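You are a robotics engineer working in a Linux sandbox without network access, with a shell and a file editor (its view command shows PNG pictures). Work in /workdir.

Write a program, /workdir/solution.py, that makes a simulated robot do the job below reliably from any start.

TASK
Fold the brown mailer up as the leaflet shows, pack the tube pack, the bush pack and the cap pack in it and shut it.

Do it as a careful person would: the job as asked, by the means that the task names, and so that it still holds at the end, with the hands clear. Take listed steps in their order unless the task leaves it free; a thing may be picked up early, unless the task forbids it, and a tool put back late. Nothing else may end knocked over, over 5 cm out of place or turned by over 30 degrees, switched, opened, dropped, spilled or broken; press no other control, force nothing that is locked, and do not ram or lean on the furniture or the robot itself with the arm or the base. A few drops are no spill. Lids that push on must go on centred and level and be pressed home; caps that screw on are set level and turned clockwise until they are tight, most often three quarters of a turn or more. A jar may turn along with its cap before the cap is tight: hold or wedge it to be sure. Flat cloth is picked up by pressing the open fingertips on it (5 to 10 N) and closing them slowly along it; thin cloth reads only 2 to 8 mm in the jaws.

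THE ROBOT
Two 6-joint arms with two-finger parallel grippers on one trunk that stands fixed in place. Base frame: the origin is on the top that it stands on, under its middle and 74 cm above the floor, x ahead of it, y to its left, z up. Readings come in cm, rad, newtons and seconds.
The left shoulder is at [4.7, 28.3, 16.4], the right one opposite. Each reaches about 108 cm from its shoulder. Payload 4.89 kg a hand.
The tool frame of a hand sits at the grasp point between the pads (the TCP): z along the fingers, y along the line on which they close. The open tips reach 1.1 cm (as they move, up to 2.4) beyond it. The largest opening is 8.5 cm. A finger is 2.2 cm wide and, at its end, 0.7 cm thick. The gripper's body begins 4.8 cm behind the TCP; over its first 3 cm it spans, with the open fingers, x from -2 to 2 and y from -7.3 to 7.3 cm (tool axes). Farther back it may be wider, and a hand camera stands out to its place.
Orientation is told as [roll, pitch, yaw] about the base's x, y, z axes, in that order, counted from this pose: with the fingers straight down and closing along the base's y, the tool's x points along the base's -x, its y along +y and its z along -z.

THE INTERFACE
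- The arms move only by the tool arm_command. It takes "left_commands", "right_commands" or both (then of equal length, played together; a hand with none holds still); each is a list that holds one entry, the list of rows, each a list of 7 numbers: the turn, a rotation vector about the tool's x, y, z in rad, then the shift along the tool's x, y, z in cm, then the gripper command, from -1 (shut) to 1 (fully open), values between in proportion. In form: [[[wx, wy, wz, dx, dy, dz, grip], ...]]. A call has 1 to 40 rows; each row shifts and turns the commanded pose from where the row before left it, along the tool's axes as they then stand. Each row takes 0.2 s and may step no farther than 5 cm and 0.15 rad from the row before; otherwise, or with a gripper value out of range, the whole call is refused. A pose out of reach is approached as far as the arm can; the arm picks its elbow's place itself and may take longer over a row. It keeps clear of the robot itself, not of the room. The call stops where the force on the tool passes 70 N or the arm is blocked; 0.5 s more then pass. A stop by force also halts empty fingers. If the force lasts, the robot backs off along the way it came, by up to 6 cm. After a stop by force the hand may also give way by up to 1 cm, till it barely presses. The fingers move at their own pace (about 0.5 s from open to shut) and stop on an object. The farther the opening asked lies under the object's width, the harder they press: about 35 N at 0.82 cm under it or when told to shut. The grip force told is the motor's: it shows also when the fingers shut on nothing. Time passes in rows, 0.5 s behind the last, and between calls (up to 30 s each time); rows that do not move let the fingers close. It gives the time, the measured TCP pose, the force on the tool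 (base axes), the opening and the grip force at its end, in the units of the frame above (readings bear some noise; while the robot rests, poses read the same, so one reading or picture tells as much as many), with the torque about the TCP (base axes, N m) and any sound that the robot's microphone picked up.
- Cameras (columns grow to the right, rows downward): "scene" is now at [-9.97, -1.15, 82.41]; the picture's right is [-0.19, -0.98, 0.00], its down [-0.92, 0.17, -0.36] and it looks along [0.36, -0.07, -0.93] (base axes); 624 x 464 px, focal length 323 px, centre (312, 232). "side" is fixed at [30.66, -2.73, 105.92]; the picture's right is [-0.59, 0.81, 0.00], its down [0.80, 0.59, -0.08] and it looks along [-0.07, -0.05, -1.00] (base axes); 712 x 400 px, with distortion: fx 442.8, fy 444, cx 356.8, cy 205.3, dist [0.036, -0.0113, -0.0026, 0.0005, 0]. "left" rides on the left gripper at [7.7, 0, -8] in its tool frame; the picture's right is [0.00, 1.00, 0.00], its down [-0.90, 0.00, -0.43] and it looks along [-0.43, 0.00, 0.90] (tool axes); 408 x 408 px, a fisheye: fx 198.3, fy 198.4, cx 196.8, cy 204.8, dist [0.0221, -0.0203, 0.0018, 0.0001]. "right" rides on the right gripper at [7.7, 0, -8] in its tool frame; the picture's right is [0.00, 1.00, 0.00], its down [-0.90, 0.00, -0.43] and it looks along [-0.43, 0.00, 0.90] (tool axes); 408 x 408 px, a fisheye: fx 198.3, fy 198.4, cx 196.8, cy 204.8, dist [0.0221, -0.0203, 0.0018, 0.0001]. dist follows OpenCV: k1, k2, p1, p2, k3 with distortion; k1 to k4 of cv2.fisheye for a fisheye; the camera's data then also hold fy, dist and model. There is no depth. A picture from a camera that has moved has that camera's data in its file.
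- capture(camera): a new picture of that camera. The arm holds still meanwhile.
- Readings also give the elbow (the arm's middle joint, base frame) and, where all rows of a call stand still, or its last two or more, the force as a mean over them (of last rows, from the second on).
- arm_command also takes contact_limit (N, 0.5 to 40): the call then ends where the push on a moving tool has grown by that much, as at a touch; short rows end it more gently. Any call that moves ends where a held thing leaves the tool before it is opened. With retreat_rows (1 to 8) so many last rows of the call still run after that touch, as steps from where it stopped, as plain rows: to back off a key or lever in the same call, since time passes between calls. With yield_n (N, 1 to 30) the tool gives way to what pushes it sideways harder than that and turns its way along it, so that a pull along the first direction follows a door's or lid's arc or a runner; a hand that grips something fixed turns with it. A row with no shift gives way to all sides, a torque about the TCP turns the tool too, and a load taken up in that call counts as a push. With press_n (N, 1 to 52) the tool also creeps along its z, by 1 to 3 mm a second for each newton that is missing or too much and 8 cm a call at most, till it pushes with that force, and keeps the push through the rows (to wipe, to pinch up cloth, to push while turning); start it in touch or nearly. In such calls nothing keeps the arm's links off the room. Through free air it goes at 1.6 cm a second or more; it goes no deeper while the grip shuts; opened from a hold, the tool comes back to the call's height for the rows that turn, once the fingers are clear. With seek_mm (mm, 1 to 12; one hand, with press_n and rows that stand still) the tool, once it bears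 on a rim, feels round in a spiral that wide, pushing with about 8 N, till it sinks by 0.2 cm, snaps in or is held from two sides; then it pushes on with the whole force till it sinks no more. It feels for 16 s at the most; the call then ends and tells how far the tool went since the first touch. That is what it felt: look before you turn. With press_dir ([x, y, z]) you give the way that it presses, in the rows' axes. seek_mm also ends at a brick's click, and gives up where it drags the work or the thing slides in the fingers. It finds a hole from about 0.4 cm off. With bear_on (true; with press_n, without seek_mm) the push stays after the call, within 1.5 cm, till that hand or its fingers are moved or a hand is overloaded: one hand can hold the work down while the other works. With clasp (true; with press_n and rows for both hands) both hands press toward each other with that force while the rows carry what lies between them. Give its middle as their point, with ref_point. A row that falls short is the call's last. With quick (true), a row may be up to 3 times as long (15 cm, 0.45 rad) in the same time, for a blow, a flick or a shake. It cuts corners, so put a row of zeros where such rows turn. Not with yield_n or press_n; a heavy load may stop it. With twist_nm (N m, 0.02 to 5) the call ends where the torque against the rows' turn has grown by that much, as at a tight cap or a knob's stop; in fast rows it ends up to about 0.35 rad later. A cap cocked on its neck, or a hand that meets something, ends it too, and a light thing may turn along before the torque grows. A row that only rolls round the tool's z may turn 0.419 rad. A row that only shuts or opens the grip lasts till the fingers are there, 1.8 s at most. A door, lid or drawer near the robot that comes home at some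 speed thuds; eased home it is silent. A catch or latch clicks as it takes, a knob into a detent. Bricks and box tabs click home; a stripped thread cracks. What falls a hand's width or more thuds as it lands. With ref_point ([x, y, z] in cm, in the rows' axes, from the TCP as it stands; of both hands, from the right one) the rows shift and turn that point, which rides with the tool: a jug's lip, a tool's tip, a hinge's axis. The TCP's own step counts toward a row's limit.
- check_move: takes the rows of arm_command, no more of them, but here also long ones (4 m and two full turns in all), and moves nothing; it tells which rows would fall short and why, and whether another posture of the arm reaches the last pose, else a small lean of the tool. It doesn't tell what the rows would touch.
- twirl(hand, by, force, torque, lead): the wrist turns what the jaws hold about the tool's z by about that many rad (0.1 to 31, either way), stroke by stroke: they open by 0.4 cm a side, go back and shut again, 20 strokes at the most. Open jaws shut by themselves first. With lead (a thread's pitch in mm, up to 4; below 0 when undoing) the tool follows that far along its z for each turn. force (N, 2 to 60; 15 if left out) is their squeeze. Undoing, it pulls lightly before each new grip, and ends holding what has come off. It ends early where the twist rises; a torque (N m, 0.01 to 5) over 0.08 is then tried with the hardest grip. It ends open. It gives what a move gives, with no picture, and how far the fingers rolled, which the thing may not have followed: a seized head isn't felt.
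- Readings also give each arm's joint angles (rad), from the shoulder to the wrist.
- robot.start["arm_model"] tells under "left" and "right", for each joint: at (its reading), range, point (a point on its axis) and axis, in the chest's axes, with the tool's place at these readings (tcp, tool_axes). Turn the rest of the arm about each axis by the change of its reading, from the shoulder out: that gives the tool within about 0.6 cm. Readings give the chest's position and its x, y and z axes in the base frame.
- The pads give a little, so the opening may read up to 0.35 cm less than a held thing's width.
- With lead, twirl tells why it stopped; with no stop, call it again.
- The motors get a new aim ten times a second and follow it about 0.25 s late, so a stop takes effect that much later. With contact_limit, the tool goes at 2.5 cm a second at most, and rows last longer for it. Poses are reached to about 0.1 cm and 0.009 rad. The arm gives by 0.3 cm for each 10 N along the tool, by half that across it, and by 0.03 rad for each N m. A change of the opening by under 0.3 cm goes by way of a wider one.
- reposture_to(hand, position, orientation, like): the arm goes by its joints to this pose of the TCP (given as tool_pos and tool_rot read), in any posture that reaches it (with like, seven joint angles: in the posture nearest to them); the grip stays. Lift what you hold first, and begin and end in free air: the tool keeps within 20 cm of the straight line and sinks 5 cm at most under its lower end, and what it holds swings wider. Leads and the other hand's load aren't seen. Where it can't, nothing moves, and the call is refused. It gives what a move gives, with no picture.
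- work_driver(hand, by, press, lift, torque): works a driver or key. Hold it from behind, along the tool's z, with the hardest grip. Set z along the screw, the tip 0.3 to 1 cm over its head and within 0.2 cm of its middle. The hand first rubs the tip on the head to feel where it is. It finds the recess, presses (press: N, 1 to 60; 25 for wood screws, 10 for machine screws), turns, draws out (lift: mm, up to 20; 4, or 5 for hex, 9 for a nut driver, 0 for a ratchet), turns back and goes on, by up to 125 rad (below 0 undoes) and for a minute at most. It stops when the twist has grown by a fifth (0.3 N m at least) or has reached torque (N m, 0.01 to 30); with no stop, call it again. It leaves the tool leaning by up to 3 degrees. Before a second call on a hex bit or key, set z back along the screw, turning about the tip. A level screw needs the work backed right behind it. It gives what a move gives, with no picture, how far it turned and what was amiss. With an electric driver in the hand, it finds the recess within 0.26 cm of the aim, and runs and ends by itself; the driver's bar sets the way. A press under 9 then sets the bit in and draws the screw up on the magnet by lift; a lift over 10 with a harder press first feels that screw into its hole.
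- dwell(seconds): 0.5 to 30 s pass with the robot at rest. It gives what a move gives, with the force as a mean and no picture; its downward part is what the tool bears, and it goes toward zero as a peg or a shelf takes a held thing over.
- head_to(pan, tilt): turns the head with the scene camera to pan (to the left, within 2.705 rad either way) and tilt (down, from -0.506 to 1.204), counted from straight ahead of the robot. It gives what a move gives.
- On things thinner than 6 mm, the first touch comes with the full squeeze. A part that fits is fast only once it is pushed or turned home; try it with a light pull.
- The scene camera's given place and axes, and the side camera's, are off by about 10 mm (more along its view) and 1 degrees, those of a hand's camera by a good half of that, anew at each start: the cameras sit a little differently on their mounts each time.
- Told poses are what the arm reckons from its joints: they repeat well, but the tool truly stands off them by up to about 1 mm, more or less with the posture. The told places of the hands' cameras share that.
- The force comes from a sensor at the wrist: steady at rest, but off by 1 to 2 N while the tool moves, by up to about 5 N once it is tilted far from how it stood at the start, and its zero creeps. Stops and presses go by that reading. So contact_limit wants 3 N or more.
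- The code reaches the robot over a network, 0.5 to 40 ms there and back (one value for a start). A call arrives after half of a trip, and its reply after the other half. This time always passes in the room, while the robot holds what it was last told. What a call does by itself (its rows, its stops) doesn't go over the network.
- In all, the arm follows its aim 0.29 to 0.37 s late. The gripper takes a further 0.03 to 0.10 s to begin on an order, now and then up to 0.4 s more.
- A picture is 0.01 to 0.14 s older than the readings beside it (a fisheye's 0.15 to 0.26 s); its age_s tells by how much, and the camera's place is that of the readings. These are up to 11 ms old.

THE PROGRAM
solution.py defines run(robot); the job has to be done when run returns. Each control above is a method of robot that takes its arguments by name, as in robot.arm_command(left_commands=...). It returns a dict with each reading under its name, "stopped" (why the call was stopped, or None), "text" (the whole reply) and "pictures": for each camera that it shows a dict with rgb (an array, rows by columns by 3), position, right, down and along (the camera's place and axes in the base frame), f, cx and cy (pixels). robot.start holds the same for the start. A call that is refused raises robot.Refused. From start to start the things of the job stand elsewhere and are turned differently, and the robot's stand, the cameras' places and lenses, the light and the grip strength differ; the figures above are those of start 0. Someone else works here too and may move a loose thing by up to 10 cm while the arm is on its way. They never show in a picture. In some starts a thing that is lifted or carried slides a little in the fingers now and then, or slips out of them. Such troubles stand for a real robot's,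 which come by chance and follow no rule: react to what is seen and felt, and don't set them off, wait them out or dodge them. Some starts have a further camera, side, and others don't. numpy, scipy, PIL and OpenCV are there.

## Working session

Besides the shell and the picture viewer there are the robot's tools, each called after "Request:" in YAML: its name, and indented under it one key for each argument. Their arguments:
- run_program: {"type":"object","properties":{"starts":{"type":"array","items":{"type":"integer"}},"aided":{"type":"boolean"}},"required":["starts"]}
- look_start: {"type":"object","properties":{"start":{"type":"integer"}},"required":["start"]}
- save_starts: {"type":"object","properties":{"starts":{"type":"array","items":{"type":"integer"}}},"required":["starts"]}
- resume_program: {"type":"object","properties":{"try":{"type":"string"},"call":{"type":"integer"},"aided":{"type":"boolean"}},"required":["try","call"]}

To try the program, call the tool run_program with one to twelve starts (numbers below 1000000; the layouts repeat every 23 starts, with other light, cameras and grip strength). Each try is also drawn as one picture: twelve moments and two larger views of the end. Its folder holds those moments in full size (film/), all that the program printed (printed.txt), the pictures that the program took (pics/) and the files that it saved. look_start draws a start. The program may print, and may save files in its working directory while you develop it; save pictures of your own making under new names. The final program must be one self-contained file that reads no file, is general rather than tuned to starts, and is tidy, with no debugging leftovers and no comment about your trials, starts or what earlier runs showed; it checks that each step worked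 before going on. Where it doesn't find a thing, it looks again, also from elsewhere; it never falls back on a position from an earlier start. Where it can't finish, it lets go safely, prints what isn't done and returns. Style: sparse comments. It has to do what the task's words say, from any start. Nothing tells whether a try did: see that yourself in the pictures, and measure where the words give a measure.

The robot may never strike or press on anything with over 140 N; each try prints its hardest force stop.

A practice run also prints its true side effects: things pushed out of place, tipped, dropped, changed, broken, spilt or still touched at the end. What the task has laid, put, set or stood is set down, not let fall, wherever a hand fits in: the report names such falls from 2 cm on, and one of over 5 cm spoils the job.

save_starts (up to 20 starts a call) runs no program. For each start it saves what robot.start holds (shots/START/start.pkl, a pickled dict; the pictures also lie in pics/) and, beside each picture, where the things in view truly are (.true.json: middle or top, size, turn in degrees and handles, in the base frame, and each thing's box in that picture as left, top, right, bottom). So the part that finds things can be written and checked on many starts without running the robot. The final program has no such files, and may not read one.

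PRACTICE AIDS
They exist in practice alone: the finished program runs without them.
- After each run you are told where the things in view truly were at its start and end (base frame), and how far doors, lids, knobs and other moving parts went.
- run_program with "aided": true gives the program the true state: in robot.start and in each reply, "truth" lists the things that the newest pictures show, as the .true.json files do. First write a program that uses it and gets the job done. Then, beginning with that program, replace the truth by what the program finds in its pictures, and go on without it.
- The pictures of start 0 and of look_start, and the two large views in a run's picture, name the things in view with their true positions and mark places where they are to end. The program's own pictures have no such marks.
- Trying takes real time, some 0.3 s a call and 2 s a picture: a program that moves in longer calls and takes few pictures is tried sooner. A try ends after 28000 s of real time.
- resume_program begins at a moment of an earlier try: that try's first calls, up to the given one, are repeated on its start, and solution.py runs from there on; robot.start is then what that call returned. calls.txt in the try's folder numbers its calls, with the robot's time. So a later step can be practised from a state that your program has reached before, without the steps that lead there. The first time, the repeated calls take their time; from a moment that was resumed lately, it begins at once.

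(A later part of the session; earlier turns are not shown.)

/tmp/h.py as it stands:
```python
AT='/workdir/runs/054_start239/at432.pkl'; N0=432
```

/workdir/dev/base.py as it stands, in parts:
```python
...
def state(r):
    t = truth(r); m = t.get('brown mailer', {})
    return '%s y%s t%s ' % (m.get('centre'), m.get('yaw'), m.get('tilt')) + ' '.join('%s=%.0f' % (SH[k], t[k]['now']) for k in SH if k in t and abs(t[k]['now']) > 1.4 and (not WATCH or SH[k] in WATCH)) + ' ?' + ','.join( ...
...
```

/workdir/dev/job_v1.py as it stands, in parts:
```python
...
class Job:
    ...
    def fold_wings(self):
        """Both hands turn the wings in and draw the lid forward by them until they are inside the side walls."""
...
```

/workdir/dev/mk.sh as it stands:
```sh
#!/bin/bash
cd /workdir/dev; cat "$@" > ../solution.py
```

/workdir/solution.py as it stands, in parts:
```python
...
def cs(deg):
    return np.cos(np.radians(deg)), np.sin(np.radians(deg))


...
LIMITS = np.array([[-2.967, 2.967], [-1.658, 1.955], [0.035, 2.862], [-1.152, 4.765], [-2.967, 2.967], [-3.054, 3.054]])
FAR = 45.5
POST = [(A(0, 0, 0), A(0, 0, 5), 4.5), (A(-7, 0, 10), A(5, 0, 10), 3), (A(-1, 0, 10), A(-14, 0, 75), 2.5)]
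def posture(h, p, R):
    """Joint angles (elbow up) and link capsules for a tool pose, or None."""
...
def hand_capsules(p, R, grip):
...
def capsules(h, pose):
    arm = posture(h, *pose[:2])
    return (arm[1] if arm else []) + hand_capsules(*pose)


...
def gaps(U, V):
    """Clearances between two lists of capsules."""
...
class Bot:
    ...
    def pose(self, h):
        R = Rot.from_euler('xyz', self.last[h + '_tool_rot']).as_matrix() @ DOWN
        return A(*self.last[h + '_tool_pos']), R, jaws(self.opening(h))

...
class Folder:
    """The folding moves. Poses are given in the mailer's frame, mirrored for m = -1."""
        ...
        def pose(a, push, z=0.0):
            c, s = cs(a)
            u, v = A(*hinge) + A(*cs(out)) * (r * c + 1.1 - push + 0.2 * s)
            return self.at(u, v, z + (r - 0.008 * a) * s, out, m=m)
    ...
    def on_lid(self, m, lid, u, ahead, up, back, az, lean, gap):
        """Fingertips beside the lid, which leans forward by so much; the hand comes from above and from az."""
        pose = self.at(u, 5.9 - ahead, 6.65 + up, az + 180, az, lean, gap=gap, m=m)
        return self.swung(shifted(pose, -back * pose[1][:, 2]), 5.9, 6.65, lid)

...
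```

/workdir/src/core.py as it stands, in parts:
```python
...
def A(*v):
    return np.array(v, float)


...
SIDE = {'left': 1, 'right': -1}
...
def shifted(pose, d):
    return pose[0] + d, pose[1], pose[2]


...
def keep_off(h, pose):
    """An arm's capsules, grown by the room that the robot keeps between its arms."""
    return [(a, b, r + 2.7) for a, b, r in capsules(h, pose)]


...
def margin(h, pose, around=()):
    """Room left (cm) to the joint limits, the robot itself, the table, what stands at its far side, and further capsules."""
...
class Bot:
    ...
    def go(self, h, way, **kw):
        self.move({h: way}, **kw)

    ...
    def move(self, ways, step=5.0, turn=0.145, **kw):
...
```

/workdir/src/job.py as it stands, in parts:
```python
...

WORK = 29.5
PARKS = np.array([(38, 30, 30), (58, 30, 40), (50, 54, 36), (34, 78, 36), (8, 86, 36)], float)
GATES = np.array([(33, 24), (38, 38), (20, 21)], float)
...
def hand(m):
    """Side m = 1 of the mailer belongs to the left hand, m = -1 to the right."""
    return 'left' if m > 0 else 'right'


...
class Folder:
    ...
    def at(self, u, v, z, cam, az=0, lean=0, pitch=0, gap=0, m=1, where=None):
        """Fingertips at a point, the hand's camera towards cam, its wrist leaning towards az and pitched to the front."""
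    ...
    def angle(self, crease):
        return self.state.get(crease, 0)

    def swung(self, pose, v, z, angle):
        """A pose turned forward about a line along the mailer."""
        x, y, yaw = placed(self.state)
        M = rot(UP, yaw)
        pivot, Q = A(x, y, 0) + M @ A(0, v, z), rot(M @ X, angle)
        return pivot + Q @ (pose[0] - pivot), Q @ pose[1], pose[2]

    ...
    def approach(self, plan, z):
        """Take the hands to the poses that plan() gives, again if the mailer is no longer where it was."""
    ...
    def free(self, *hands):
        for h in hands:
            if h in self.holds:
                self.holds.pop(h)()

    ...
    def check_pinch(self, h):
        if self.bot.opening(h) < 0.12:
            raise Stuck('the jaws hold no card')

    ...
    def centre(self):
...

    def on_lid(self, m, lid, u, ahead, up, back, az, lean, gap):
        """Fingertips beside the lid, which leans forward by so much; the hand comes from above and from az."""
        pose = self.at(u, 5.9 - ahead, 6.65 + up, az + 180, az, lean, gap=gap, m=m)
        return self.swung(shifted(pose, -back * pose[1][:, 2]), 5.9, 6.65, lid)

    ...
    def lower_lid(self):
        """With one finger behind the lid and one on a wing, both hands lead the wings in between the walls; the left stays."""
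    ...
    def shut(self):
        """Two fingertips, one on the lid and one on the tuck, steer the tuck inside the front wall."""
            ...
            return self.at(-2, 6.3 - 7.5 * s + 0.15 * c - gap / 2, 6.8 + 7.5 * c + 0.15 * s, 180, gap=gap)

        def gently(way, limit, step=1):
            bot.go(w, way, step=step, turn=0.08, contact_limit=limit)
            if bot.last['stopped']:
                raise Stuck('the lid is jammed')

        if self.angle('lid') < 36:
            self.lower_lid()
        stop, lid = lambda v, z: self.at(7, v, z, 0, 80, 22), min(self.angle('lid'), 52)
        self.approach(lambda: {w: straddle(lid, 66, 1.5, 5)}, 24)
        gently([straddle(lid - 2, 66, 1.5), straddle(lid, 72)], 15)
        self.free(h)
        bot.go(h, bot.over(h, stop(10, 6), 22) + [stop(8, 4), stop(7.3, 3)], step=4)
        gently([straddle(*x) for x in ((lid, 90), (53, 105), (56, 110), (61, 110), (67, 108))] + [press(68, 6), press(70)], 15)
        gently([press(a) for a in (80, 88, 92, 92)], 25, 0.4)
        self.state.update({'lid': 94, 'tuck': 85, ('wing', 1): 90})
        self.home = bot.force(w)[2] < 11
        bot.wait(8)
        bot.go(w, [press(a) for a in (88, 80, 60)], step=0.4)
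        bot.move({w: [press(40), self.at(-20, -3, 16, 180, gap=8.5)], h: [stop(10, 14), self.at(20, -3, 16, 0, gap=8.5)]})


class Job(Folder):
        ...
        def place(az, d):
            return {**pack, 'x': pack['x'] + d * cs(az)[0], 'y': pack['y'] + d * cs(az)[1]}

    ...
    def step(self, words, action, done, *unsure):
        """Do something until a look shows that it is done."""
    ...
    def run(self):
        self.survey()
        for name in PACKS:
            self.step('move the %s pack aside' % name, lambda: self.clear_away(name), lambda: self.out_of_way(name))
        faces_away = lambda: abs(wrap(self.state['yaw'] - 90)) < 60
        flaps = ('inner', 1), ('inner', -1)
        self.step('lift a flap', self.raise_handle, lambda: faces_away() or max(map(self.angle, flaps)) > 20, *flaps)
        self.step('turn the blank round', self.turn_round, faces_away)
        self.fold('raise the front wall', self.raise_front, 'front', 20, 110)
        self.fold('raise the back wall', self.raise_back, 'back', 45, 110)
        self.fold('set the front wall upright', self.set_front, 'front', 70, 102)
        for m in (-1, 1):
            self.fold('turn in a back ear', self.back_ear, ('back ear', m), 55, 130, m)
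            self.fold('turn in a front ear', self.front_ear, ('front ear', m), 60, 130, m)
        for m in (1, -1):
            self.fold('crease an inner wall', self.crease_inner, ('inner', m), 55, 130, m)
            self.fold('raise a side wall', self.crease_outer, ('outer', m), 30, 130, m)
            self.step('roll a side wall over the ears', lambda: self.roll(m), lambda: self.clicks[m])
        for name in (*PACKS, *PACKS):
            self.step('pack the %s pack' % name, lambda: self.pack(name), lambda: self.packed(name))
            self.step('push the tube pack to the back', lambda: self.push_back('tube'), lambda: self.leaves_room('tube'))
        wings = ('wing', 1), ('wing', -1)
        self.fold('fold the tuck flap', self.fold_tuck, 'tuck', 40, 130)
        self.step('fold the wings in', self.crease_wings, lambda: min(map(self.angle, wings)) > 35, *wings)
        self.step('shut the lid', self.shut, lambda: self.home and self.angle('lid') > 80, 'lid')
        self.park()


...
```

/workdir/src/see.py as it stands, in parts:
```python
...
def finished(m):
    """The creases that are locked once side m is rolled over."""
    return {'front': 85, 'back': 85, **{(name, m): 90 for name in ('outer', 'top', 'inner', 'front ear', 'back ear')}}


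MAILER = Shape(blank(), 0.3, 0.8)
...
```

```bash
cd /workdir/src; cat fake.py fk.sh res.sh x5.py mk.sh sum.sh dev.py x1.py; ls ../runs | tail -40
```

```text
import sys,pickle,json,glob
FAKE=True
exec(open('/workdir/solution.py').read().replace("open('log.txt', 'w')","sys.stdout").replace('pickle.dump(','(lambda *a: 0)(').replace("open('at%03d.pkl' % s.robot.n, 'wb')",'0'))
QUIET=len(sys.argv)<3
class Fake:
    class Refused(Exception): pass
    def __init__(s,n):
        s.start=pickle.load(open(f'/workdir/shots/{n}/start.pkl','rb')); s.t=0
        T={}
        for k in (n+46,n+23,n):
            for f in glob.glob(f'/workdir/shots/{k}/pics/*.true.json'):
                for t in json.load(open(f))['things']: T[t['name']]=t
        s.start['truth']=list(T.values()); s.r=dict(s.start,text='')
        s.P={h:[A(*s.r[h+'_tool_pos']),Rot.from_euler('xyz',s.r[h+'_tool_rot']).as_matrix()@DOWN] for h in SIDE}
    def arm_command(s,**k):
        n=0
        for h in SIDE:
            for row in k.get(h+'_commands',[[]])[0]:
                p,R=s.P[h]; assert np.linalg.norm(row[3:6])<=5.001 and np.linalg.norm(row[:3])<=0.1501,row
                s.P[h]=[p+R@A(*row[3:6]),R@Rot.from_rotvec(row[:3]).as_matrix()]; s.r[h+'_opening']=(row[6]+1)*4.25
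            n=max(n,len(k.get(h+'_commands',[[]])[0]))
            s.r[h+'_tool_pos']=list(s.P[h][0]); s.r[h+'_tool_rot']=list(Rot.from_matrix(s.P[h][1]@DOWN).as_euler('xyz'))
        s.t+=n*0.2+0.5; s.r['text']='heard: click, click'; s.r['stopped']=None; s.r['clock']=s.t
        return dict(s.r)
    def dwell(s,seconds): s.t+=seconds; return dict(s.r)
    def check_move(s,**k):
        r=np.array(list(k.values())[0][0]); assert len(r)<=40 and np.linalg.norm(r[:,3:6],axis=1).sum()<390 and np.linalg.norm(r[:,:3],axis=1).sum()<12.3
        return dict(text='ok')
    def head_to(s,**k): return dict(s.r)
class FakeEyes:
    def __init__(s,*a): s.mounts={}; s.greys={}
    def views(s): return []
Eyes=FakeEyes
def look(s,*u): s.views=[]; return 0
Folder.look=look
Folder.check_pinch=lambda s,h: None
def survey(s):
    s.bot.move({h: [s.at(22, -33, 20, 0, 300, 15, m=m, where=(0, 0, 90))] for h, m in SIDE.items()})
    t=truth(s.robot.start); s.state={k:v for k,v in true_state(s.robot.start).items() if k in('x','y','yaw')}
    s.packs={n:dict(x=t[n+' pack']['centre'][0],y=t[n+' pack']['centre'][1],yaw=t[n+' pack']['yaw'],z=0) for n in PACKS}
Job.survey=survey
def find_pack(name,views,*a): return dict(JOB.packs[name])
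_pb=Job.push_back
def pb(s,name):
    _pb(s,name); p=s.at(0,4,0,0)[0]; s.packs[name].update(x=p[0],y=p[1])
Job.push_back=pb
Bot.opening=lambda s,h: s.last[h+'_opening']+(1.2 if 'JOB' in globals() and getattr(JOB.holds.get(h),'__name__','')=='put_back' else 0.4*(abs(s.last[h+'_opening']-0.5)<0.01))
Bot.force=lambda s,h: A(0,0,33*(h in JOB.holds))
Job.step=_step if QUIET else _devstep
for n in (range(23) if sys.argv[1]=='all' else sys.argv[1].split(',')):
    print('start',n); f=Fake(int(n)); run(f); print('time',round(f.t))
#!/bin/bash
# compact dry run: fk.sh all|1,2
cd /workdir/src
if [ "$1" = all ]; then (python3 fake.py 0,1,2,3,4,5,6,7,8,9,10,11 > /tmp/f1.txt 2>&1 & python3 fake.py 12,13,14,15,16,17,18,19,20,21,22 > /tmp/f2.txt 2>&1; wait); cat /tmp/f1.txt /tmp/f2.txt; else python3 fake.py $1 2>&1; fi | awk '/^start/{printf "\n%s:", $2; next} /MARGIN/{ if ($6<-0.25 && !seen[$2 $6]++ && $2!~/survey/) printf " %s %s %s;", $2,$3,$6; next} /STUCK|FAILED|Error|None/{ if ($0!=q && n[$0]++<2) printf " %s;", $0; q=$0; next} /^time/{printf " t=%s", $2}' | tr -s ' ' | cut -c1-260 | tr '\n' '|' | sed 's/|/ | /g'; echo
#!/bin/bash
# res.sh RUN NNN [extras]: build for resuming
cd /workdir/src; echo "AT='/workdir/runs/$1/at$2.pkl'; N0=$((10#$2))" > /tmp/h.py; ./mk.sh dev.py x1.py x5.py /tmp/h.py "${@:3}"
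def restore(robot, path):
    global JOB
    d = pickle.load(open(path, 'rb')); robot.things = truth(robot.start); robot.seen = {}; JOB = j = Job(robot)
    j.state, j.packs, j.clicks, j.ground, j.bot.cmd = d['state'], d['packs'], d['clicks'], d['ground'], d['cmd']
    j.eyes.mounts, j.eyes.greys = d['mounts'], d['greys']; j.survey = lambda: None
    for h in d['holds']: j.holds[h] = (lambda h=h: j.withdraw(h))
    for m in (1, -1):
        if j.clicks[m]: j.state.update(finished(m))
    j.out_of_way = lambda name: True; robot.n = N0
    return j
def main(robot):
    j = restore(robot, AT)
    try: j.run(); log('DONE t=%.0f' % j.bot.last['clock'])
    except Stuck: log('FAILED', j.todo); j.back_off()
#!/bin/bash
cd /workdir/src; cat core.py see.py view.py job.py "$@" > ../solution.py
#!/bin/bash
# troubles of a batch: sum.sh 053
cd /workdir; for D in runs/$1_*; do echo "## ${D#runs/} $(grep -E '^(DONE|FAILED|real)' $D/log.txt | tr '\n' ' ')"; awk '/^==/{s=$0} /STUCK|CHECK|MARGIN|Error|heard: thud|None|try [1-9]/ || (/STOP/ && !/changed by as much/){ if (s!=p) print "  " s; p=s; if ($0!~/^==/ && $0!=q) print "   " substr($0,1,110); q=$0}' $D/log.txt | head -${2:-7}; done


# ---- development wrapper
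import sys, pickle, time, traceback
_LOG = open('log.txt', 'w')
def log(*a): print(*a, file=_LOG, flush=True)
NAMES = {'front wall': 'front', 'back wall': 'back', 'lid': 'lid', 'tuck flap': 'tuck'}
for _s, _m in (('right', 1), ('left', -1)):
    for _a, _b in (('front ear', 'front ear'), ('back ear', 'back ear'), ('outer wall', 'outer'), ('wall top', 'top'), ('inner wall', 'inner'), ('lid wing', 'wing')): NAMES[_s + ' ' + _a] = (_b, _m)
def short(k): return k[:2].upper() if isinstance(k, str) else ''.join(w[0] for w in k[0].split()).upper() + '+-'[k[1] < 0]
def truth(r): return {t['name'].replace('brown mailer ', ''): t for t in r.get('truth', [])}
def true_state(r):
    t = truth(r); s = {NAMES[k]: t[k]['now'] for k in NAMES if k in t}
    if 'brown mailer' in t: m = t['brown mailer']; s.update(x=m['centre'][0], y=m['centre'][1], yaw=m['yaw'])
    return s
class Count:
    def __init__(s, r): s._r = r; s.n = 0; s.start = r.start; s.Refused = r.Refused; s.known = {}; s.shown = {}
    def __getattr__(s, k):
        def f(**kw):
            s.n += 1; r = getattr(s._r, k)(**kw); s.reply = r; s.known.update(true_state(r))
            if r.get('stopped') and 'held thing' not in r['stopped']: log('   STOP', r['stopped'][:90])
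            return r
        return f
    def news(s):
        out = ''
        if 'x' in s.known and any(abs(s.known[k] - s.shown.get(k, 999)) > t for k, t in (('x', 0.25), ('y', 0.25), ('yaw', 1.1))):
            out += '@%.1f,%.1f,%.0f ' % tuple(s.known[k] for k in ('x', 'y', 'yaw')); s.shown.update({k: s.known[k] for k in ('x', 'y', 'yaw')})
        for k in NAMES.values():
            if k in s.known and abs(s.known[k] - s.shown.get(k, 0)) > 2.5: out += '%s=%.0f ' % (short(k), s.known[k]); s.shown[k] = s.known[k]
        return out
def caller():
    f = sys._getframe(2)
    while f.f_code.co_name in ('go', 'move', '_move', 'both', '<lambda>', 'approach'): f = f.f_back
    return '%s+%d' % (f.f_code.co_name, f.f_lineno - f.f_code.co_firstlineno)
_play = Bot.play
def _devplay(s, path, **kw):
    tag = caller()
    for h, P in path.items():
        o = other(h); ms = [margin(h, x, capsules(o, path[o][i] if o in path else s.cmd[o])) for i, x in enumerate(P)]
        if min(ms) < 0.3: log('   MARGIN', tag, h, int(np.argmin(ms)), len(P), round(min(ms), 1), np.round(P[int(np.argmin(ms))][0], 1))
    heard = s.heard
    try: _play(s, path, **kw)
    finally:
        msg = ''
        for h in path:
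            e = s.pose(h)[0] - s.cmd[h][0]; f = s.force(h); msg += ' ' + h[0]
            if np.linalg.norm(e) > 0.25: msg += ' e' + ','.join('%.1f' % x for x in e)
            if np.linalg.norm(f) > 3: msg += ' F' + ','.join('%.0f' % x for x in f)
            if abs(s.opening(h) - (s.cmd[h][2] + 1) * 4.25) > 0.12: msg += ' op%.2f' % s.opening(h)
        if not QUIET: log('#%d' % s.robot.n, tag + msg, s.robot.news(), s.heard[len(heard):], '' if 'held thing' not in (s.last['stopped'] or '') else 'LEFT')
Bot.play = _devplay
QUIET = False
def run(robot):
    t0 = time.time()
    try: main(Count(robot))
    except Exception: log(''.join(traceback.format_exc().splitlines(True)[-9:]))
    log('real', round(time.time() - t0))
_views = Eyes.views
K = [0]
def _devviews(s):
    s.bot.wait(0.5); pics = {}; seen = {}; things = {}; robot = s.robot
    class Keep:
        def capture(_, camera):
            r = robot.capture(camera=camera); pics[camera] = dict(r['pictures'][camera]); seen.update(true_state(r)); things.update(truth(r)); return r
    s.robot = Keep(); wait = s.bot.wait; s.bot.wait = lambda t: None
    try: V = _views(s)
    finally: s.robot = robot; s.bot.wait = wait
    robot.things.update(things); robot.seen = seen
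    pickle.dump(dict(pics=pics, seen=seen, known=dict(robot.known), things=things, expect=dict(JOB.state), packs=dict(JOB.packs), clicks=dict(JOB.clicks), mounts=s.mounts, greys=s.greys, poses={h: s.bot.pose(h) for h in SIDE}, n=robot.n), open('look%02d.pkl' % K[0], 'wb')); K[0] += 1
    return V
Eyes.views = _devviews
_track = track_mailer
def track_mailer(views, state, unsure=(), mounts=None):
    match, s = _track(views, state, unsure, mounts); r = JOB.robot; T = r.known
    if len(views) > 1:
        if 'x' in T: msg = 'err %.2f,%.2f,%.1f ' % (s['x'] - T['x'], s['y'] - T['y'], wrap(s['yaw'] - T['yaw'])) + ' '.join('%s %.0f/%.0f' % (short(n), s.get(n, 0), T[n]) for n in r.seen if n not in ('x', 'y', 'yaw') and n[0] not in ('top',) and abs(s.get(n, 0) - T[n]) > 9)
        else: msg = '%.1f,%.1f,%.0f' % placed(s)
        log('#%d look %d q%.2f' % (r.n, K[0] - 1, match), msg, ' '.join('?%s=%.0f' % (short(n), s[n]) for n in unsure), r.news())
    return match, s
_find = find_pack
def find_pack(name, views, *a):
    s = _find(name, views, *a); t = JOB.robot.things.get(name + ' pack')
    log('   find', name, K[0] - 1, s and '%.1f,%.1f,%.0f' % placed(s), s and t and 'err %.2f,%.2f,%.1f z%.1f' % (s['x'] - t['centre'][0], s['y'] - t['centre'][1], wrap(s['yaw'] - t['yaw'], 180), t['centre'][2]))
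    return s
_stuck = Stuck.__init__
def _devstuck(s, *a): _stuck(s, *a); log('   STUCK', *a)
Stuck.__init__ = _devstuck
_plan = Job.plan_carry
def _devplan(s, name, *a):
    t = time.time(); p = _plan(s, name, *a); log('   plan', name, '%.0f,%.0f,%.0f' % placed(s.packs[name]), p and '%s c%d t%d a%d goal%s r%d %s gate%s' % (p[0], *p[1][1:4], np.round(placed(p[2]), 1).tolist(), p[3], list(p[5].values()), np.round(p[4][1][0][:2]).tolist()), '%.1fs' % (time.time() - t)); return p
Job.plan_carry = _devplan
_reaches = Bot.reaches
def _devreach(s, h, way):
    ok = _reaches(s, h, way)
    if not ok: log('   CHECK', s.robot.reply['text'][:150])
    return ok
Bot.reaches = _devreach
_step = Job.step
def _devstep(s, words, action, done, *unsure):
    def act():
        pickle.dump(dict(state=s.state, packs=s.packs, clicks=s.clicks, mounts=s.eyes.mounts, greys=s.eyes.greys, holds=list(s.holds), cmd=s.bot.cmd, ground=getattr(s, 'ground', 0)), open('at%03d.pkl' % s.robot.n, 'wb'))
        log('== %s try %d #%d t=%.0f' % (words, s.retry, s.robot.n, s.bot.last.get('clock', 0))); action()
    _step(s, words, act, done, *unsure)
Job.step = _devstep
def main(robot):
    global JOB
    robot.things = {}; robot.seen = {}; JOB = Job(robot)
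    try: JOB.run(); log('DONE t=%.0f' % JOB.bot.last['clock'])
    except Stuck: log('FAILED', JOB.todo); JOB.back_off()
043_start49
043_start60
043_start65
044_start46
045_start46
046_start0
046_start16
046_start4
046_start9
047_start116
047_start117
047_start118
047_start121
047_start122
047_start123
047_start125
047_start126
047_start129
047_start133
047_start134
047_start137
048_start0
049_start4
050_start4
051_start4
052_start4
053_start230
053_start231
053_start232
053_start233
053_start235
053_start236
053_start237
053_start238
053_start239
053_start240
053_start241
053_start246
054_start239
055_start239
```

```bash
cd /workdir/src; awk '/def fold_tuck/,/^class Job/' job_053.py.bak; F='^#[0-9]+ [a-z_]+\+[0-9]+( [lr]( op[0-9.]+)?)+ *$'; echo; tail -45 ../runs/055_start239/log.txt | cut -c1-170; ls ../runs/054_start239/*.pkl ../runs/053_start230/at*.pkl | grep at | tr '\n' ' ' | sed 's#../runs/##g'
```

```text
    def fold_tuck(self):
        bot, w = self.bot, 'right'
        self.square_up(WORK + 0.7)

        def twist(a, gap=0.5, r=2.4):
            c, s = cs(a - 6)
            return self.at(-4, 7.6 - r * s, 18 + r * c, 180, pitch=a - 6, gap=gap)

        first = int(max(0, self.angle('tuck')))
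        bot.go(w, bot.over(w, twist(first + 6, 8.5, 8), 27) + [twist(first + 6, 8.5)])
        bot.go(w, [twist(first + 6, 4), twist(first, 1.5), twist(first)] + [twist(a) for a in (*range(first, 110, 8), 112)])
        bot.wait(2)
        bot.go(w, [twist(a) for a in range(104, 63, -8)] + [twist(62, 2.5), twist(62, 2.5), twist(62, 2.5, 9),
                                                           self.at(-18, -8, 24, 180, pitch=30, gap=2.5)])
        self.state['tuck'] = 62

    def wing_pose(self, m, fold, lid, gap=0.5, back=0, dv=0):
        x, y, yaw = placed(self.state)
        M, L, (c, s) = rot(UP, yaw), rot(X, lid), cs(48)
        W = L @ rot(UP, -m * fold)
        along, top = -W @ A(m * c, 0, s), W @ A(-m * s, 0, c)
        p = A(0, 5.9 + dv, 6.65) + L @ A(m * 9.2, 0, 7) + W @ A(m * 2.6, 0, 0) - along * back
        return by_tips(A(x, y, 0) + M @ p, M @ np.column_stack([top, np.cross(along, top), along]), gap)

    def fold_wings(self):
        """Both hands turn the wings in and draw the lid forward until they are inside the walls; the left holds on."""
        bot, lid = self.bot, max(0, self.angle('lid'))

        def pose(m, fold, *more):
            return self.wing_pose(m, max(fold, np.clip(self.angle(('wing', m)), 0, 80)), *more)

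        def both(way):
            bot.move({hand(m): [pose(m, *x) for x in way] for m in (1, -1)}, step=3)

        def leave(m):
            bot.go(hand(m), [pose(m, 92, 54, 2.4)] * 3 + [pose(m, 92, 52, 2.4, 7)], step=3)
            bot.go(hand(m), [self.at(20, -14, 20, 90, pitch=40, m=m)])

        self.centre()
        self.free(*SIDE)
        self.approach(lambda: {hand(m): pose(m, 0, lid, 6, 6, 0.7) for m in (1, -1)}, 22)
        both([(0, lid, 6, 0, 0.7), (0, lid, 3, 0, 0.5), (0, lid, 1.5), (0, lid), (0, lid)]
             + [(a, 0) for a in (*range(0, 97, 8), 100)] + [(97, 0, 0)] * 3)
        for h in SIDE:
            self.check_pinch(h)
        both([(97, a, 0) for a in range(5, 26, 5)] + [(95, a, 0) for a in range(30, 51, 5)] + [(92, 54, 0)])
        self.holds['left'] = lambda: leave(1)
        self.state.update({'lid': 52, ('wing', 1): 89, ('wing', -1): 89})
        leave(-1)

    def shut(self):
        """Two fingertips, one on the lid and one on the tuck, steer the tuck inside the front wall."""
        bot, w, h = self.bot, 'right', 'left'

        def straddle(lid, tuck, wider=0, back=0):
            way = lambda a: A(-cs(a)[1], cs(a)[0])
            pitch = lid + tuck / 2 - 90
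            v, z = A(6.3, 6.65) + 11.47 * way(lid) + (back - 4 * cs(tuck / 2)[1]) * way(pitch)
            return self.at(-2, v, z, 180, pitch=pitch, gap=8 * cs(tuck / 2)[0] + 0.3 + wider)

        def press(lid, gap=7.5):
            c, s = cs(lid)
            return self.at(-2, 6.3 - 7.5 * s + 0.15 * c - gap / 2, 6.8 + 7.5 * c + 0.15 * s, 180, gap=gap)

        def gently(way, limit, step=1):
            bot.go(w, way, step=step, turn=0.08, contact_limit=limit)
            if bot.last['stopped']:
                raise Stuck('the lid is jammed')

        if self.angle('lid') < 36:
            self.fold_wings()
        stop, lid = lambda v, z: self.at(7, v, z, 0, 80, 22), min(self.angle('lid'), 52)
        self.approach(lambda: {w: straddle(lid, 66, 1.5, 5)}, 24)
        gently([straddle(lid - 2, 66, 1.5), straddle(lid, 72)], 15)
        self.free(h)
        bot.go(h, bot.over(h, stop(10, 6), 22) + [stop(8, 4), stop(7.3, 3)], step=4)
        gently([straddle(*x) for x in ((lid, 90), (53, 105), (56, 110), (61, 110), (67, 108))] + [press(68, 6), press(70)], 15)
        gently([press(a) for a in (80, 88, 92, 92)], 25, 0.4)
        self.state.update(lid=94, tuck=85)
        bot.wait(8)
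        bot.go(w, [press(a) for a in (88, 80, 60)], step=0.4)
        bot.move({w: [press(40), self.at(-20, -3, 16, 180, gap=8.5)], h: [stop(10, 14), self.at(20, -3, 16, 0, gap=8.5)]})


class Job(Folder):

#474 lower_lid+15 l r   
#478 look 6 q0.85 err -0.00,-0.06,-0.4 W+ 105/55  
#479 lower_lid+17 l F1,3,2 r @29.0,-1.8,92 LI=25 W+=98 W-=146   
#480 lower_lid+18 l F-0,3,4 r LI=52 W+=94   
#481 leave+1 r F0,2,2 @31.2,-5.3,106 LI=32 W+=86 W-=94   
#482 leave+2 r LI=27 W+=83 W-=86   
#483 shut+22 r TU=63   
#487 look 7 q0.85 err -0.13,-0.09,0.3 LI 38/27 TU 52/63 W+ 110/83  
   STUCK the mailer has moved
#488 withdraw+3 r TU=60   
#489 leave+1 l @31.4,-7.2,105   
#490 leave+2 l   
#491 park+6 l r   
#495 look 8 q0.87 err 0.20,-0.04,0.2 LI 35/24 W+ 110/81 ?LI=35 
== shut the lid try 2 #495 t=782
#496 park+6 l r   
#497 square_up+4 l @30.6,-8.8,105 TU=81   
#501 look 9 q0.80 err 0.71,0.09,-0.3 TU 53/82 W+ 110/81  
#502 square_up+4 l @30.4,-9.5,104 TU=89   
#506 look 10 q0.76 err 0.70,0.09,0.1 TU 54/89 W+ 110/81  
#507 square_up+5 l @29.3,-10.6,106 TU=60   
#508 hold_wall+1 l op1.08 @29.4,-9.9,107 LI=24 W+=89   
#509 square_up+10 l op1.04 @27.7,-0.1,93   
#513 look 11 q0.74 err 0.23,-0.20,-0.9 TU 50/60 W+ 110/88  
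#514 withdraw+3 l @27.7,-0.6,93 W+=80   
#515 lower_lid+15 l r   
#519 look 12 q0.85 err -0.01,0.04,-0.5 W+ 110/80  
#520 lower_lid+17 l F1,4,2 r @27.8,-1.2,92 LI=30 W+=116 W-=140   
#521 lower_lid+18 l r LI=53   
#522 leave+1 r W+=113 W-=88   
#523 leave+2 r   
#524 shut+22 r   
#528 look 13 q0.88 err -0.09,0.02,0.2 TU 48/59  
#529 gently+1 r TU=72   
#530 leave+1 l @27.7,-1.6,90 W+=88   
#531 leave+2 l   
#532 shut+25 l   
#533 gently+1 r F-3,-0,5 LI=66 TU=100   
#534 gently+1 r F0,0,4 LI=89 TU=90   
#536 shut+31 r   
#537 shut+32 r l   
#541 look 14 q0.89 err 0.10,0.02,0.6  ?LI=98 
#542 park+6 l r   
DONE t=867
real 272
053_start230/at011.pkl 053_start230/at027.pkl 053_start230/at048.pkl 053_start230/at066.pkl 053_start230/at074.pkl 053_start230/at082.pkl 053_start230/at101.pkl 053_start230/at109.pkl 053_start230/at121.pkl 053_start230/at129.pkl 053_start230/at156.pkl 053_start230/at175.pkl 053_start230/at184.pkl 053_start230/at200.pkl 053_start230/at216.pkl 053_start230/at243.pkl 053_start230/at265.pkl 053_start230/at274.pkl 053_start230/at297.pkl 053_start230/at311.pkl 053_start230/at336.pkl 053_start230/at358.pkl 053_start230/at374.pkl 054_start239/at392.pkl 054_start239/at398.pkl 054_start239/at420.pkl 054_start239/at432.pkl 054_start239/at464.pkl 
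```

```bash
cd /workdir/src; ./sum.sh 053 9 | cut -c1-140; awk '/== fold the tuck/,0' ../runs/053_start230/log.txt | cut -c1-170
```

```text
## 053_start230 DONE t=695 real 1423 
  == raise a side wall try 0 #175 t=300
      STOP stopped in row 11 (right hand): the force on the tool passed its limit at 70 N (the readin
      STUCK a hand was blocked
  == raise a side wall try 1 #184 t=314
  == pack the tube pack try 1 #243 t=415
  == pack the cap pack try 0 #297 t=505
      STUCK the mailer is not seen as expected
  == pack the cap pack try 1 #311 t=536
  == pack the cap pack try 2 #336 t=569
## 053_start231 DONE t=590 real 1406 
  == pack the cap pack try 1 #277 t=465
## 053_start232 FAILED roll a side wall over the ears real 1302 
  == crease an inner wall try 1 #148 t=243
  == crease an inner wall try 0 #195 t=324
      STOP stopped in row 10 (right hand): the force on the tool passed its limit at 83 N (the readin
      STUCK a hand was blocked
  == roll a side wall over the ears try 0 #238 t=382
      STUCK the left hand fell short of its aim
  == roll a side wall over the ears try 1 #246 t=392
      STOP stopped in row 10 (right hand): the force on the tool passed its limit at 73 N (the readin
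      STUCK a hand was blocked
## 053_start233 DONE t=615 real 1391 
## 053_start235 DONE t=660 real 1503 
## 053_start236 FAILED push the tube pack to the back real 1300 
  == pack the tube pack try 0 #202 t=356
      STOP stopped in row 6 (left hand): the arm was blocked (forearm on something outside); the comm
  == pack the tube pack try 1 #229 t=397
  == push the tube pack to the back try 0 #251 t=433
      STUCK the left hand fell short of its aim
  == push the tube pack to the back try 2 #261 t=461
  == push the tube pack to the back try 3 #271 t=479
  == push the tube pack to the back try 4 #281 t=494
  == push the tube pack to the back try 5 #291 t=511
## 053_start237 DONE t=662 real 1410 
  == pack the tube pack try 0 #223 t=381
      STUCK the tube pack is not in the jaws
  == pack the tube pack try 1 #242 t=410
## 053_start238 FAILED pack the tube pack real 1128 
  == crease an inner wall try 1 #147 t=251
  == pack the tube pack try 0 #240 t=417
      plan tube 23,-44,90 None 0.6s
      STUCK the tube pack is out of reach
  == pack the tube pack try 1 #248 t=427
      plan tube 23,-44,90 None 0.6s
      STUCK the tube pack is out of reach
  == pack the tube pack try 2 #253 t=430
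      plan tube 23,-44,90 None 0.6s
## 053_start239 FAILED fold the tuck flap real 1384 
  == raise the front wall try 0 #124 t=177
      STUCK the arms would meet
  == raise the front wall try 1 #130 t=185
  == push the tube pack to the back try 0 #339 t=545
      find tube 41 None None
  == fold the tuck flap try 0 #392 t=633
      STOP stopped in row 18 (right hand): the arm was blocked; the commanded pose is now the measure
      STUCK a hand was blocked
      STOP stopped in row 5 (right hand): the arm was blocked (hand on something outside); the comman
## 053_start240 FAILED pack the cap pack real 1323 
  == raise a side wall try 0 #171 t=296
      STOP stopped in row 11 (right hand): the force on the tool passed its limit at 70 N (the readin
      STUCK a hand was blocked
  == raise a side wall try 1 #185 t=312
  == pack the bush pack try 0 #250 t=435
      STUCK the bush pack is not in the jaws
  == pack the bush pack try 1 #269 t=470
  == pack the bush pack try 2 #302 t=507
  == pack the cap pack try 0 #324 t=536
## 053_start241 FAILED pack the tube pack real 1124 
  == pack the tube pack try 0 #223 t=397
      plan tube 19,-41,74 None 0.6s
      STUCK the tube pack is out of reach
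  == pack the tube pack try 1 #231 t=406
      plan tube 19,-41,74 None 0.6s
      STUCK the tube pack is out of reach
  == pack the tube pack try 2 #236 t=410
      plan tube 19,-41,74 None 0.8s
      STUCK the tube pack is out of reach
## 053_start246 DONE t=761 real 1557 
  == crease an inner wall try 1 #179 t=294
  == push the tube pack to the back try 1 #303 t=521
  == push the tube pack to the back try 2 #312 t=536
  == fold the wings in and shut the lid try 0 #387 t=665
      STUCK the lid is jammed
  == fold the wings in and shut the lid try 1 #415 t=720
== fold the tuck flap try 0 #358 t=600
#359 park+6 l r   
#360 square_up+4 l   
#364 look 41 q0.83 err -0.08,-0.14,-0.2   
#365 square_up+5 l   
#366 hold_wall+1 l op0.96 I+=93   
#367 fold_tuck+9 r   
#368 fold_tuck+10 r F2,5,5 op0.32 TU=111   
#370 fold_tuck+12 r TU=61   
#374 look 42 q0.87 err 0.01,-0.18,0.3  ?TU=61 
== fold the wings in and shut the lid try 0 #374 t=627
#375 withdraw+3 l   
#376 fold_wings+16 l F-1,3,2 r   
#380 look 43 q0.77 err -0.13,-0.15,0.6   
#381 fold_wings+17 l op0.32 r op0.32 @30.3,-0.2,88 LI=5 W+=96 W-=98   
#382 fold_wings+21 l e-0.0,0.0,0.3 F-3,-2,10 op0.32 r F-0,5,7 op0.32 @30.0,-0.1,88 W+=91 W-=93   
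#383 leave+1 r e-0.3,0.0,-0.0 LI=57 W-=88   
#384 leave+2 r   
#385 shut+22 r   
#389 look 44 q0.92 err -0.17,-0.07,0.7   
#390 gently+1 r TU=69   
#391 leave+1 l F-4,0,-2   
#392 leave+2 l   
#393 shut+25 l   
#394 gently+1 r F-3,1,4 op7.63 @29.6,-0.1,88 LI=70 TU=95   
#395 gently+1 r F0,-1,4 LI=93 TU=86 T+=85 T-=88   
#397 shut+30 r   
#398 shut+31 r l   
#402 look 45 q0.90 err -0.02,-0.28,0.1  ?LI=90 ?W+=90 ?W-=90 
#403 park+6 l r   
DONE t=695
real 1423
```

```bash
cd /workdir/src; ./mk.sh; cat > ../dev/k2.py <<'EOF'
exec(open('/workdir/solution.py').read())
F=Folder.__new__(Folder)
def tw(m,lid,a,d,lean,back=0,s=7,gap=0.5):
    return F.on_lid(m,lid,9.2+d*cs(a)[0],d*cs(a)[1],s,back,-a,lean,gap)
def parts(h,pose,around):
    arm=posture(h,*pose[:2]); q,c=arm[0],arm[1]+hand_capsules(*pose); own=gaps(c[5:],c[:5])
    far=min(max(0.81*(FAR-p[0])+0.59*p[2],p[2]-26.5)-r for a,b,r in c[4:] for p in (a,b))
    return dict(lim=20*np.minimum(q-LIMITS[:,0],LIMITS[:,1]-q).min()-0.6,q5=20*(min(q[4],np.pi-q[4])-0.3),o1=own[:3,:3].min()-4.3,o2=own[3:,:3].min()-3.7,o3=own[3:,4].min()-3,far=far,post=gaps(c,POST).min()-1,oth=gaps(c,around).min()-1,tab=min(min(a[2],b[2])-r for a,b,r in c[4:11])-0.5)
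for Xc in (29.5,24,22,20,18):
  F.state=dict(x=Xc,y=0,yaw=90)
  for lid,d,lean,a,back in ((54,2.6,42,92,0),(46,3.4,36,94,0),(46,3.4,36,94,3),(0,3.4,36,97,0),(0,3.4,36,47,0),(0,3.4,36,47,6),(0,3.4,36,0,0)):
    P={m:tw(m,lid,a,d,lean,back) for m in (1,-1)}
    try:
      r=parts('left',P[1],capsules('right',P[-1])); r2=parts('right',P[-1],capsules('left',P[1]))
      print(Xc,lid,d,lean,a,back,' '.join('%s %.1f'%(k,min(v,r2[k])) for k,v in r.items() if min(v,r2[k])<4))
    except Exception as e: print(Xc,lid,a,'none')
EOF
python3 ../dev/k2.py
```

```text
29.5 54 2.6 42 92 0 far -11.8 tab 0.4
29.5 46 3.4 36 94 0 far -7.4 oth 3.9
29.5 46 3.4 36 94 3 far -9.6 oth 3.6
29.5 0 3.4 36 97 0 oth 2.9
29.5 0 3.4 36 47 0 
29.5 0 3.4 36 47 6 
29.5 0 3.4 36 0 0 lim 3.7
24 54 2.6 42 92 0 far -7.3 tab 0.4
24 46 3.4 36 94 0 far -3.0 oth 3.9
24 46 3.4 36 94 3 far -5.2 oth 3.6
24 0 3.4 36 97 0 oth 2.9
24 0 3.4 36 47 0 
24 0 3.4 36 47 6 
24 0 3.4 36 0 0 lim 2.9 o1 2.0 o2 1.0
22 54 2.6 42 92 0 far -5.7 tab 0.4
22 46 3.4 36 94 0 far -1.4 oth 3.9
22 46 3.4 36 94 3 far -3.5 oth 3.6
22 0 3.4 36 97 0 oth 2.9
22 0 3.4 36 47 0 
22 0 3.4 36 47 6 
22 0 3.4 36 0 0 lim 2.8 o1 0.6 o2 -0.2
20 54 2.6 42 92 0 far -4.1 tab 0.4
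20 46 3.4 36 94 0 far 0.2 oth 3.9
20 46 3.4 36 94 3 far -1.9 oth 3.6
20 0 3.4 36 97 0 oth 2.9
20 0 3.4 36 47 0 
20 0 3.4 36 47 6 
20 0 3.4 36 0 0 lim 2.8 o1 -0.7 o2 -1.1
18 54 2.6 42 92 0 far -2.5 tab 0.4
18 46 3.4 36 94 0 far 1.9 oth 3.9
18 46 3.4 36 94 3 far -0.3 oth 3.6
18 0 3.4 36 97 0 oth 2.9
18 0 3.4 36 47 0 
18 0 3.4 36 47 6 
18 0 3.4 36 0 0 lim 2.9 o1 -1.8 o2 -1.8
```

```bash
cd /workdir/src; cat > ../dev/k3.py <<'EOF'
exec(open('/workdir/dev/k2.py').read().split('for Xc')[0])
def straddle(lid, tuck, wider=0, back=0):
    way = lambda a: A(-cs(a)[1], cs(a)[0])
    pitch = lid + tuck / 2 - 90
    v, z = A(6.3, 6.65) + 11.47 * way(lid) + (back - 4 * cs(tuck / 2)[1]) * way(pitch)
    return F.at(-2, v, z, 180, pitch=pitch, gap=8 * cs(tuck / 2)[0] + 0.3 + wider)
def press(lid, gap=7.5):
    c, s = cs(lid)
    return F.at(-2, 6.3 - 7.5 * s + 0.15 * c - gap / 2, 6.8 + 7.5 * c + 0.15 * s, 180, gap=gap)
for Xc in (19,18,17):
  F.state=dict(x=Xc,y=0,yaw=90)
  R=[straddle(46,66,1.5,5),straddle(46,72),straddle(53,105),straddle(67,108),press(70),press(92),press(40)]
  Lh=tw(1,46,94,3.4,36)
  print(Xc,'right',[round(margin('right',r),1) for r in R],'with left holding',[round(margin('right',r,capsules('left',Lh)),1) for r in R[:2]], 'keepoff',[round(margin('right',r,keep_off('left',Lh)),1) for r in R[:2]])
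  res=[]
  for u,cam,az,lean in product((4,7,8.5),(0,90,180,270),(0,20,40,60,80,-20),(15,22,30,40,50)):
    st=lambda v,z:F.at(u,v,z,cam,az,lean)
    m=min(margin('left',st(*x),keep_off('right',r)) for x in ((7.3,3),(10,6)) for r in R[1:6:2])
    # clearance to the box
    P=MAILER.place({**F.state,**finished(1),**finished(-1),'lid':46},MAILER.rim,MAILER.owner)
    cl=gaps(hand_capsules(*st(7.3,3)),[(p,p,0.15) for p in P[P[:,2]>5.5]]).min()
    res.append((round(min(m,3)+min(cl,0.3),1),round(m,1),round(cl,1),u,cam,az,lean))
  print(sorted(res)[::-1][:8])
EOF
python3 ../dev/k3.py
```

```text
19 right [np.float64(6.1), np.float64(6.5), np.float64(8.9), np.float64(10.0), np.float64(7.5), np.float64(7.5), np.float64(7.1)] with left holding [np.float64(6.1), np.float64(5.1)] keepoff [np.float64(5.5), np.float64(2.4)]
[(np.float64(2.8), np.float64(2.5), np.float64(0.3), 8.5, 0, 80, 22), (np.float64(2.7), np.float64(2.4), np.float64(0.8), 8.5, 0, 80, 30), (np.float64(2.6), np.float64(3.5), np.float64(-0.4), 8.5, 0, 60, 15), (np.float64(2.5), np.float64(2.7), np.float64(-0.2), 8.5, 0, 80, 15), (np.float64(2.5), np.float64(2.4), np.float64(0.2), 8.5, 270, 40, 15), (np.float64(2.5), np.float64(2.4), np.float64(0.2), 8.5, 90, 40, 15), (np.float64(2.4), np.float64(2.2), np.float64(0.2), 7, 0, 60, 22), (np.float64(2.4), np.float64(2.1), np.float64(0.4), 8.5, 270, 60, 15)]
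18 right [np.float64(6.1), np.float64(5.7), np.float64(8.0), np.float64(9.1), np.float64(6.9), np.float64(6.8), np.float64(6.3)] with left holding [np.float64(6.1), np.float64(5.1)] keepoff [np.float64(5.5), np.float64(2.4)]
[(np.float64(2.6), np.float64(3.4), np.float64(-0.4), 8.5, 0, 60, 15), (np.float64(2.6), np.float64(2.4), np.float64(0.3), 8.5, 0, 80, 22), (np.float64(2.6), np.float64(2.3), np.float64(0.8), 8.5, 0, 80, 30), (np.float64(2.5), np.float64(2.3), np.float64(0.2), 8.5, 270, 40, 15), (np.float64(2.5), np.float64(2.3), np.float64(0.2), 8.5, 90, 40, 15), (np.float64(2.5), np.float64(2.2), np.float64(1.3), 8.5, 0, 80, 40), (np.float64(2.4), np.float64(2.1), np.float64(0.5), 7, 0, 60, 30), (np.float64(2.3), np.float64(2.5), np.float64(-0.2), 8.5, 0, 80, 15)]
17 right [np.float64(6.1), np.float64(4.9), np.float64(7.0), np.float64(8.1), np.float64(5.9), np.float64(5.8), np.float64(5.5)] with left holding [np.float64(6.1), np.float64(4.9)] keepoff [np.float64(5.5), np.float64(2.4)]
[(np.float64(2.7), np.float64(2.4), np.float64(0.8), 8.5, 0, 80, 30), (np.float64(2.6), np.float64(3.2), np.float64(-0.4), 8.5, 0, 60, 15), (np.float64(2.6), np.float64(2.3), np.float64(1.3), 8.5, 0, 80, 40), (np.float64(2.6), np.float64(2.3), np.float64(0.5), 7, 0, 60, 30), (np.float64(2.5), np.float64(2.4), np.float64(0.0), 8.5, 0, 60, 22), (np.float64(2.3), np.float64(2.2), np.float64(0.2), 7, 0, 60, 22), (np.float64(2.3), np.float64(2.1), np.float64(0.3), 8.5, 0, 80, 22), (np.float64(2.2), np.float64(2.4), np.float64(-0.2), 8.5, 0, 80, 15)]
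```

```bash
cd /workdir/src; cp job.py job_055.py.bak; python3 - <<'EOF'
s=open('job.py').read()
a=s.index('    def on_lid(self')
b=s.index('    def shut(self):')
new='''    def fold_wings(self):
        """Both hands turn the wings in, bring the mailer near and lower the lid till they are inside; the left holds on."""
        bot, lid = self.bot, max(0, self.angle('lid'))

        def wing(m, a, lid=0, gap=0.5, out=3.4, up=7, lean=36, behind=0):
            a = max(a, np.clip(self.angle(('wing', m)), 0, 60))
            pose = self.at(9.2 + out * cs(a)[0], 5.9 + behind - out * cs(a)[1], 6.65 + up, 180 - a, -a, lean, gap=gap, m=m)
            return self.swung(pose, 5.9, 6.65, lid)

        def both(way, **pace):
            bot.move({hand(m): [wing(m, *x) for x in way] for m in (1, -1)}, **pace)

        def leave(m):
            way = [wing(m, 92, 48, 2.4)] * 3 + [wing(m, 92, 48, 2.4, 6.1, 10.1, 26)]
            bot.go(hand(m), way + [shifted(way[-1], A(0, 6 * m, 3)), self.at(21, -7, 20, 90, pitch=30, m=m)], step=3)

        if lid < 15:
            self.centre()
        self.free(*SIDE)
        self.approach(lambda: {hand(m): wing(m, 0, lid, 6, 7, 11.8, behind=0.7) for m in (1, -1)}, 22)
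        both([(0, lid, 6, 3.4, 7, 36, 0.7), (0, lid, 3, 3.4, 7, 36, 0.5), (0, lid, 1.5), (0, lid), (0, lid)]
             + [(a,) for a in (*range(0, 97, 8), 100)] + [(97, 0, 0)] * 3, step=3)
        self.state.update({('wing', m): 89 for m in (1, -1)})
        for h in SIDE:
            self.check_pinch(h)
        self.state.update(x=NEAR, y=0, yaw=90)
        both([(97, 0, 0)], step=1.5, turn=0.06)
        both([(97, a, 0) for a in range(5, 26, 5)] + [(95, a, 0) for a in range(30, 46, 5)] + [(92, 48, 0)], step=3)
        self.holds['left'] = lambda: leave(1)
        self.state['lid'] = 48
        leave(-1)

'''
s=s[:a]+new+s[b:]
s=s.replace("WORK = 29.5\n","WORK, NEAR = 29.5, 18\n")
s=s.replace("            self.lower_lid()\n","            self.fold_wings()\n")
s=s.replace("lambda v, z: self.at(7, v, z, 0, 80, 22)","lambda v, z: self.at(8, v, z, 0, 80, 24)")
s=s.replace("self.state.update({'lid': 94, 'tuck': 85, ('wing', 1): 90})","self.state.update(lid=94, tuck=85)")
s=s.replace("""        self.step('fold the wings in', self.crease_wings, lambda: min(map(self.angle, wings)) > 35, *wings)
        self.step('shut the lid', self.shut, lambda: self.home and self.angle('lid') > 80, 'lid')
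""","""        self.step('fold the wings in and shut the lid', self.shut, lambda: self.home and self.angle('lid') > 80, 'lid', *wings)
""")
open('job.py','w').write(s)
EOF
./mk.sh dev.py x1.py; ./fk.sh 0,9; python3 fake.py 9 v | awk '/== fold the tuck/,0'
```

```text
 | 0: t=530 | 9: t=602 | 
== fold the tuck flap try 0 #209 t=523
#210 park+6 l r  heard: click, click 
#211 square_up+4 l  heard: click, click 
#212 square_up+5 l  heard: click, click 
#213 hold_wall+1 l op0.90  heard: click, click 
#214 square_up+10 l F0,0,33 op0.90  heard: click, click 
#215 fold_tuck+8 r  heard: click, click 
#216 fold_tuck+9 r op0.90  heard: click, click 
#218 fold_tuck+11 r  heard: click, click 
== fold the wings in and shut the lid try 0 #218 t=545
#219 withdraw+3 l  heard: click, click 
#220 fold_wings+19 l r  heard: click, click 
#221 fold_wings+20 l r  heard: click, click 
#222 fold_wings+26 l r  heard: click, click 
#223 fold_wings+27 l r  heard: click, click 
#224 leave+2 r  heard: click, click 
#225 shut+22 r  heard: click, click 
#226 gently+1 r  heard: click, click 
#227 leave+2 l  heard: click, click 
#228 shut+25 l  heard: click, click 
#229 gently+1 r  heard: click, click 
#230 gently+1 r  heard: click, click 
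#232 shut+31 r  heard: click, click 
#233 shut+32 r l  heard: click, click 
#234 park+6 l r  heard: click, click 
DONE t=602
real 12
time 602
```

```bash
cd /workdir/src; grep -n '^==' ../runs/054_start239/log.txt | tail -6; ./res.sh 054_start239 420
```

```text
1:== pack the tube pack try 0 #392 t=633
8:== fold the tuck flap try 0 #398 t=642
20:== fold the wings in try 0 #420 t=673
30:== shut the lid try 0 #432 t=693
52:== shut the lid try 1 #464 t=755
```

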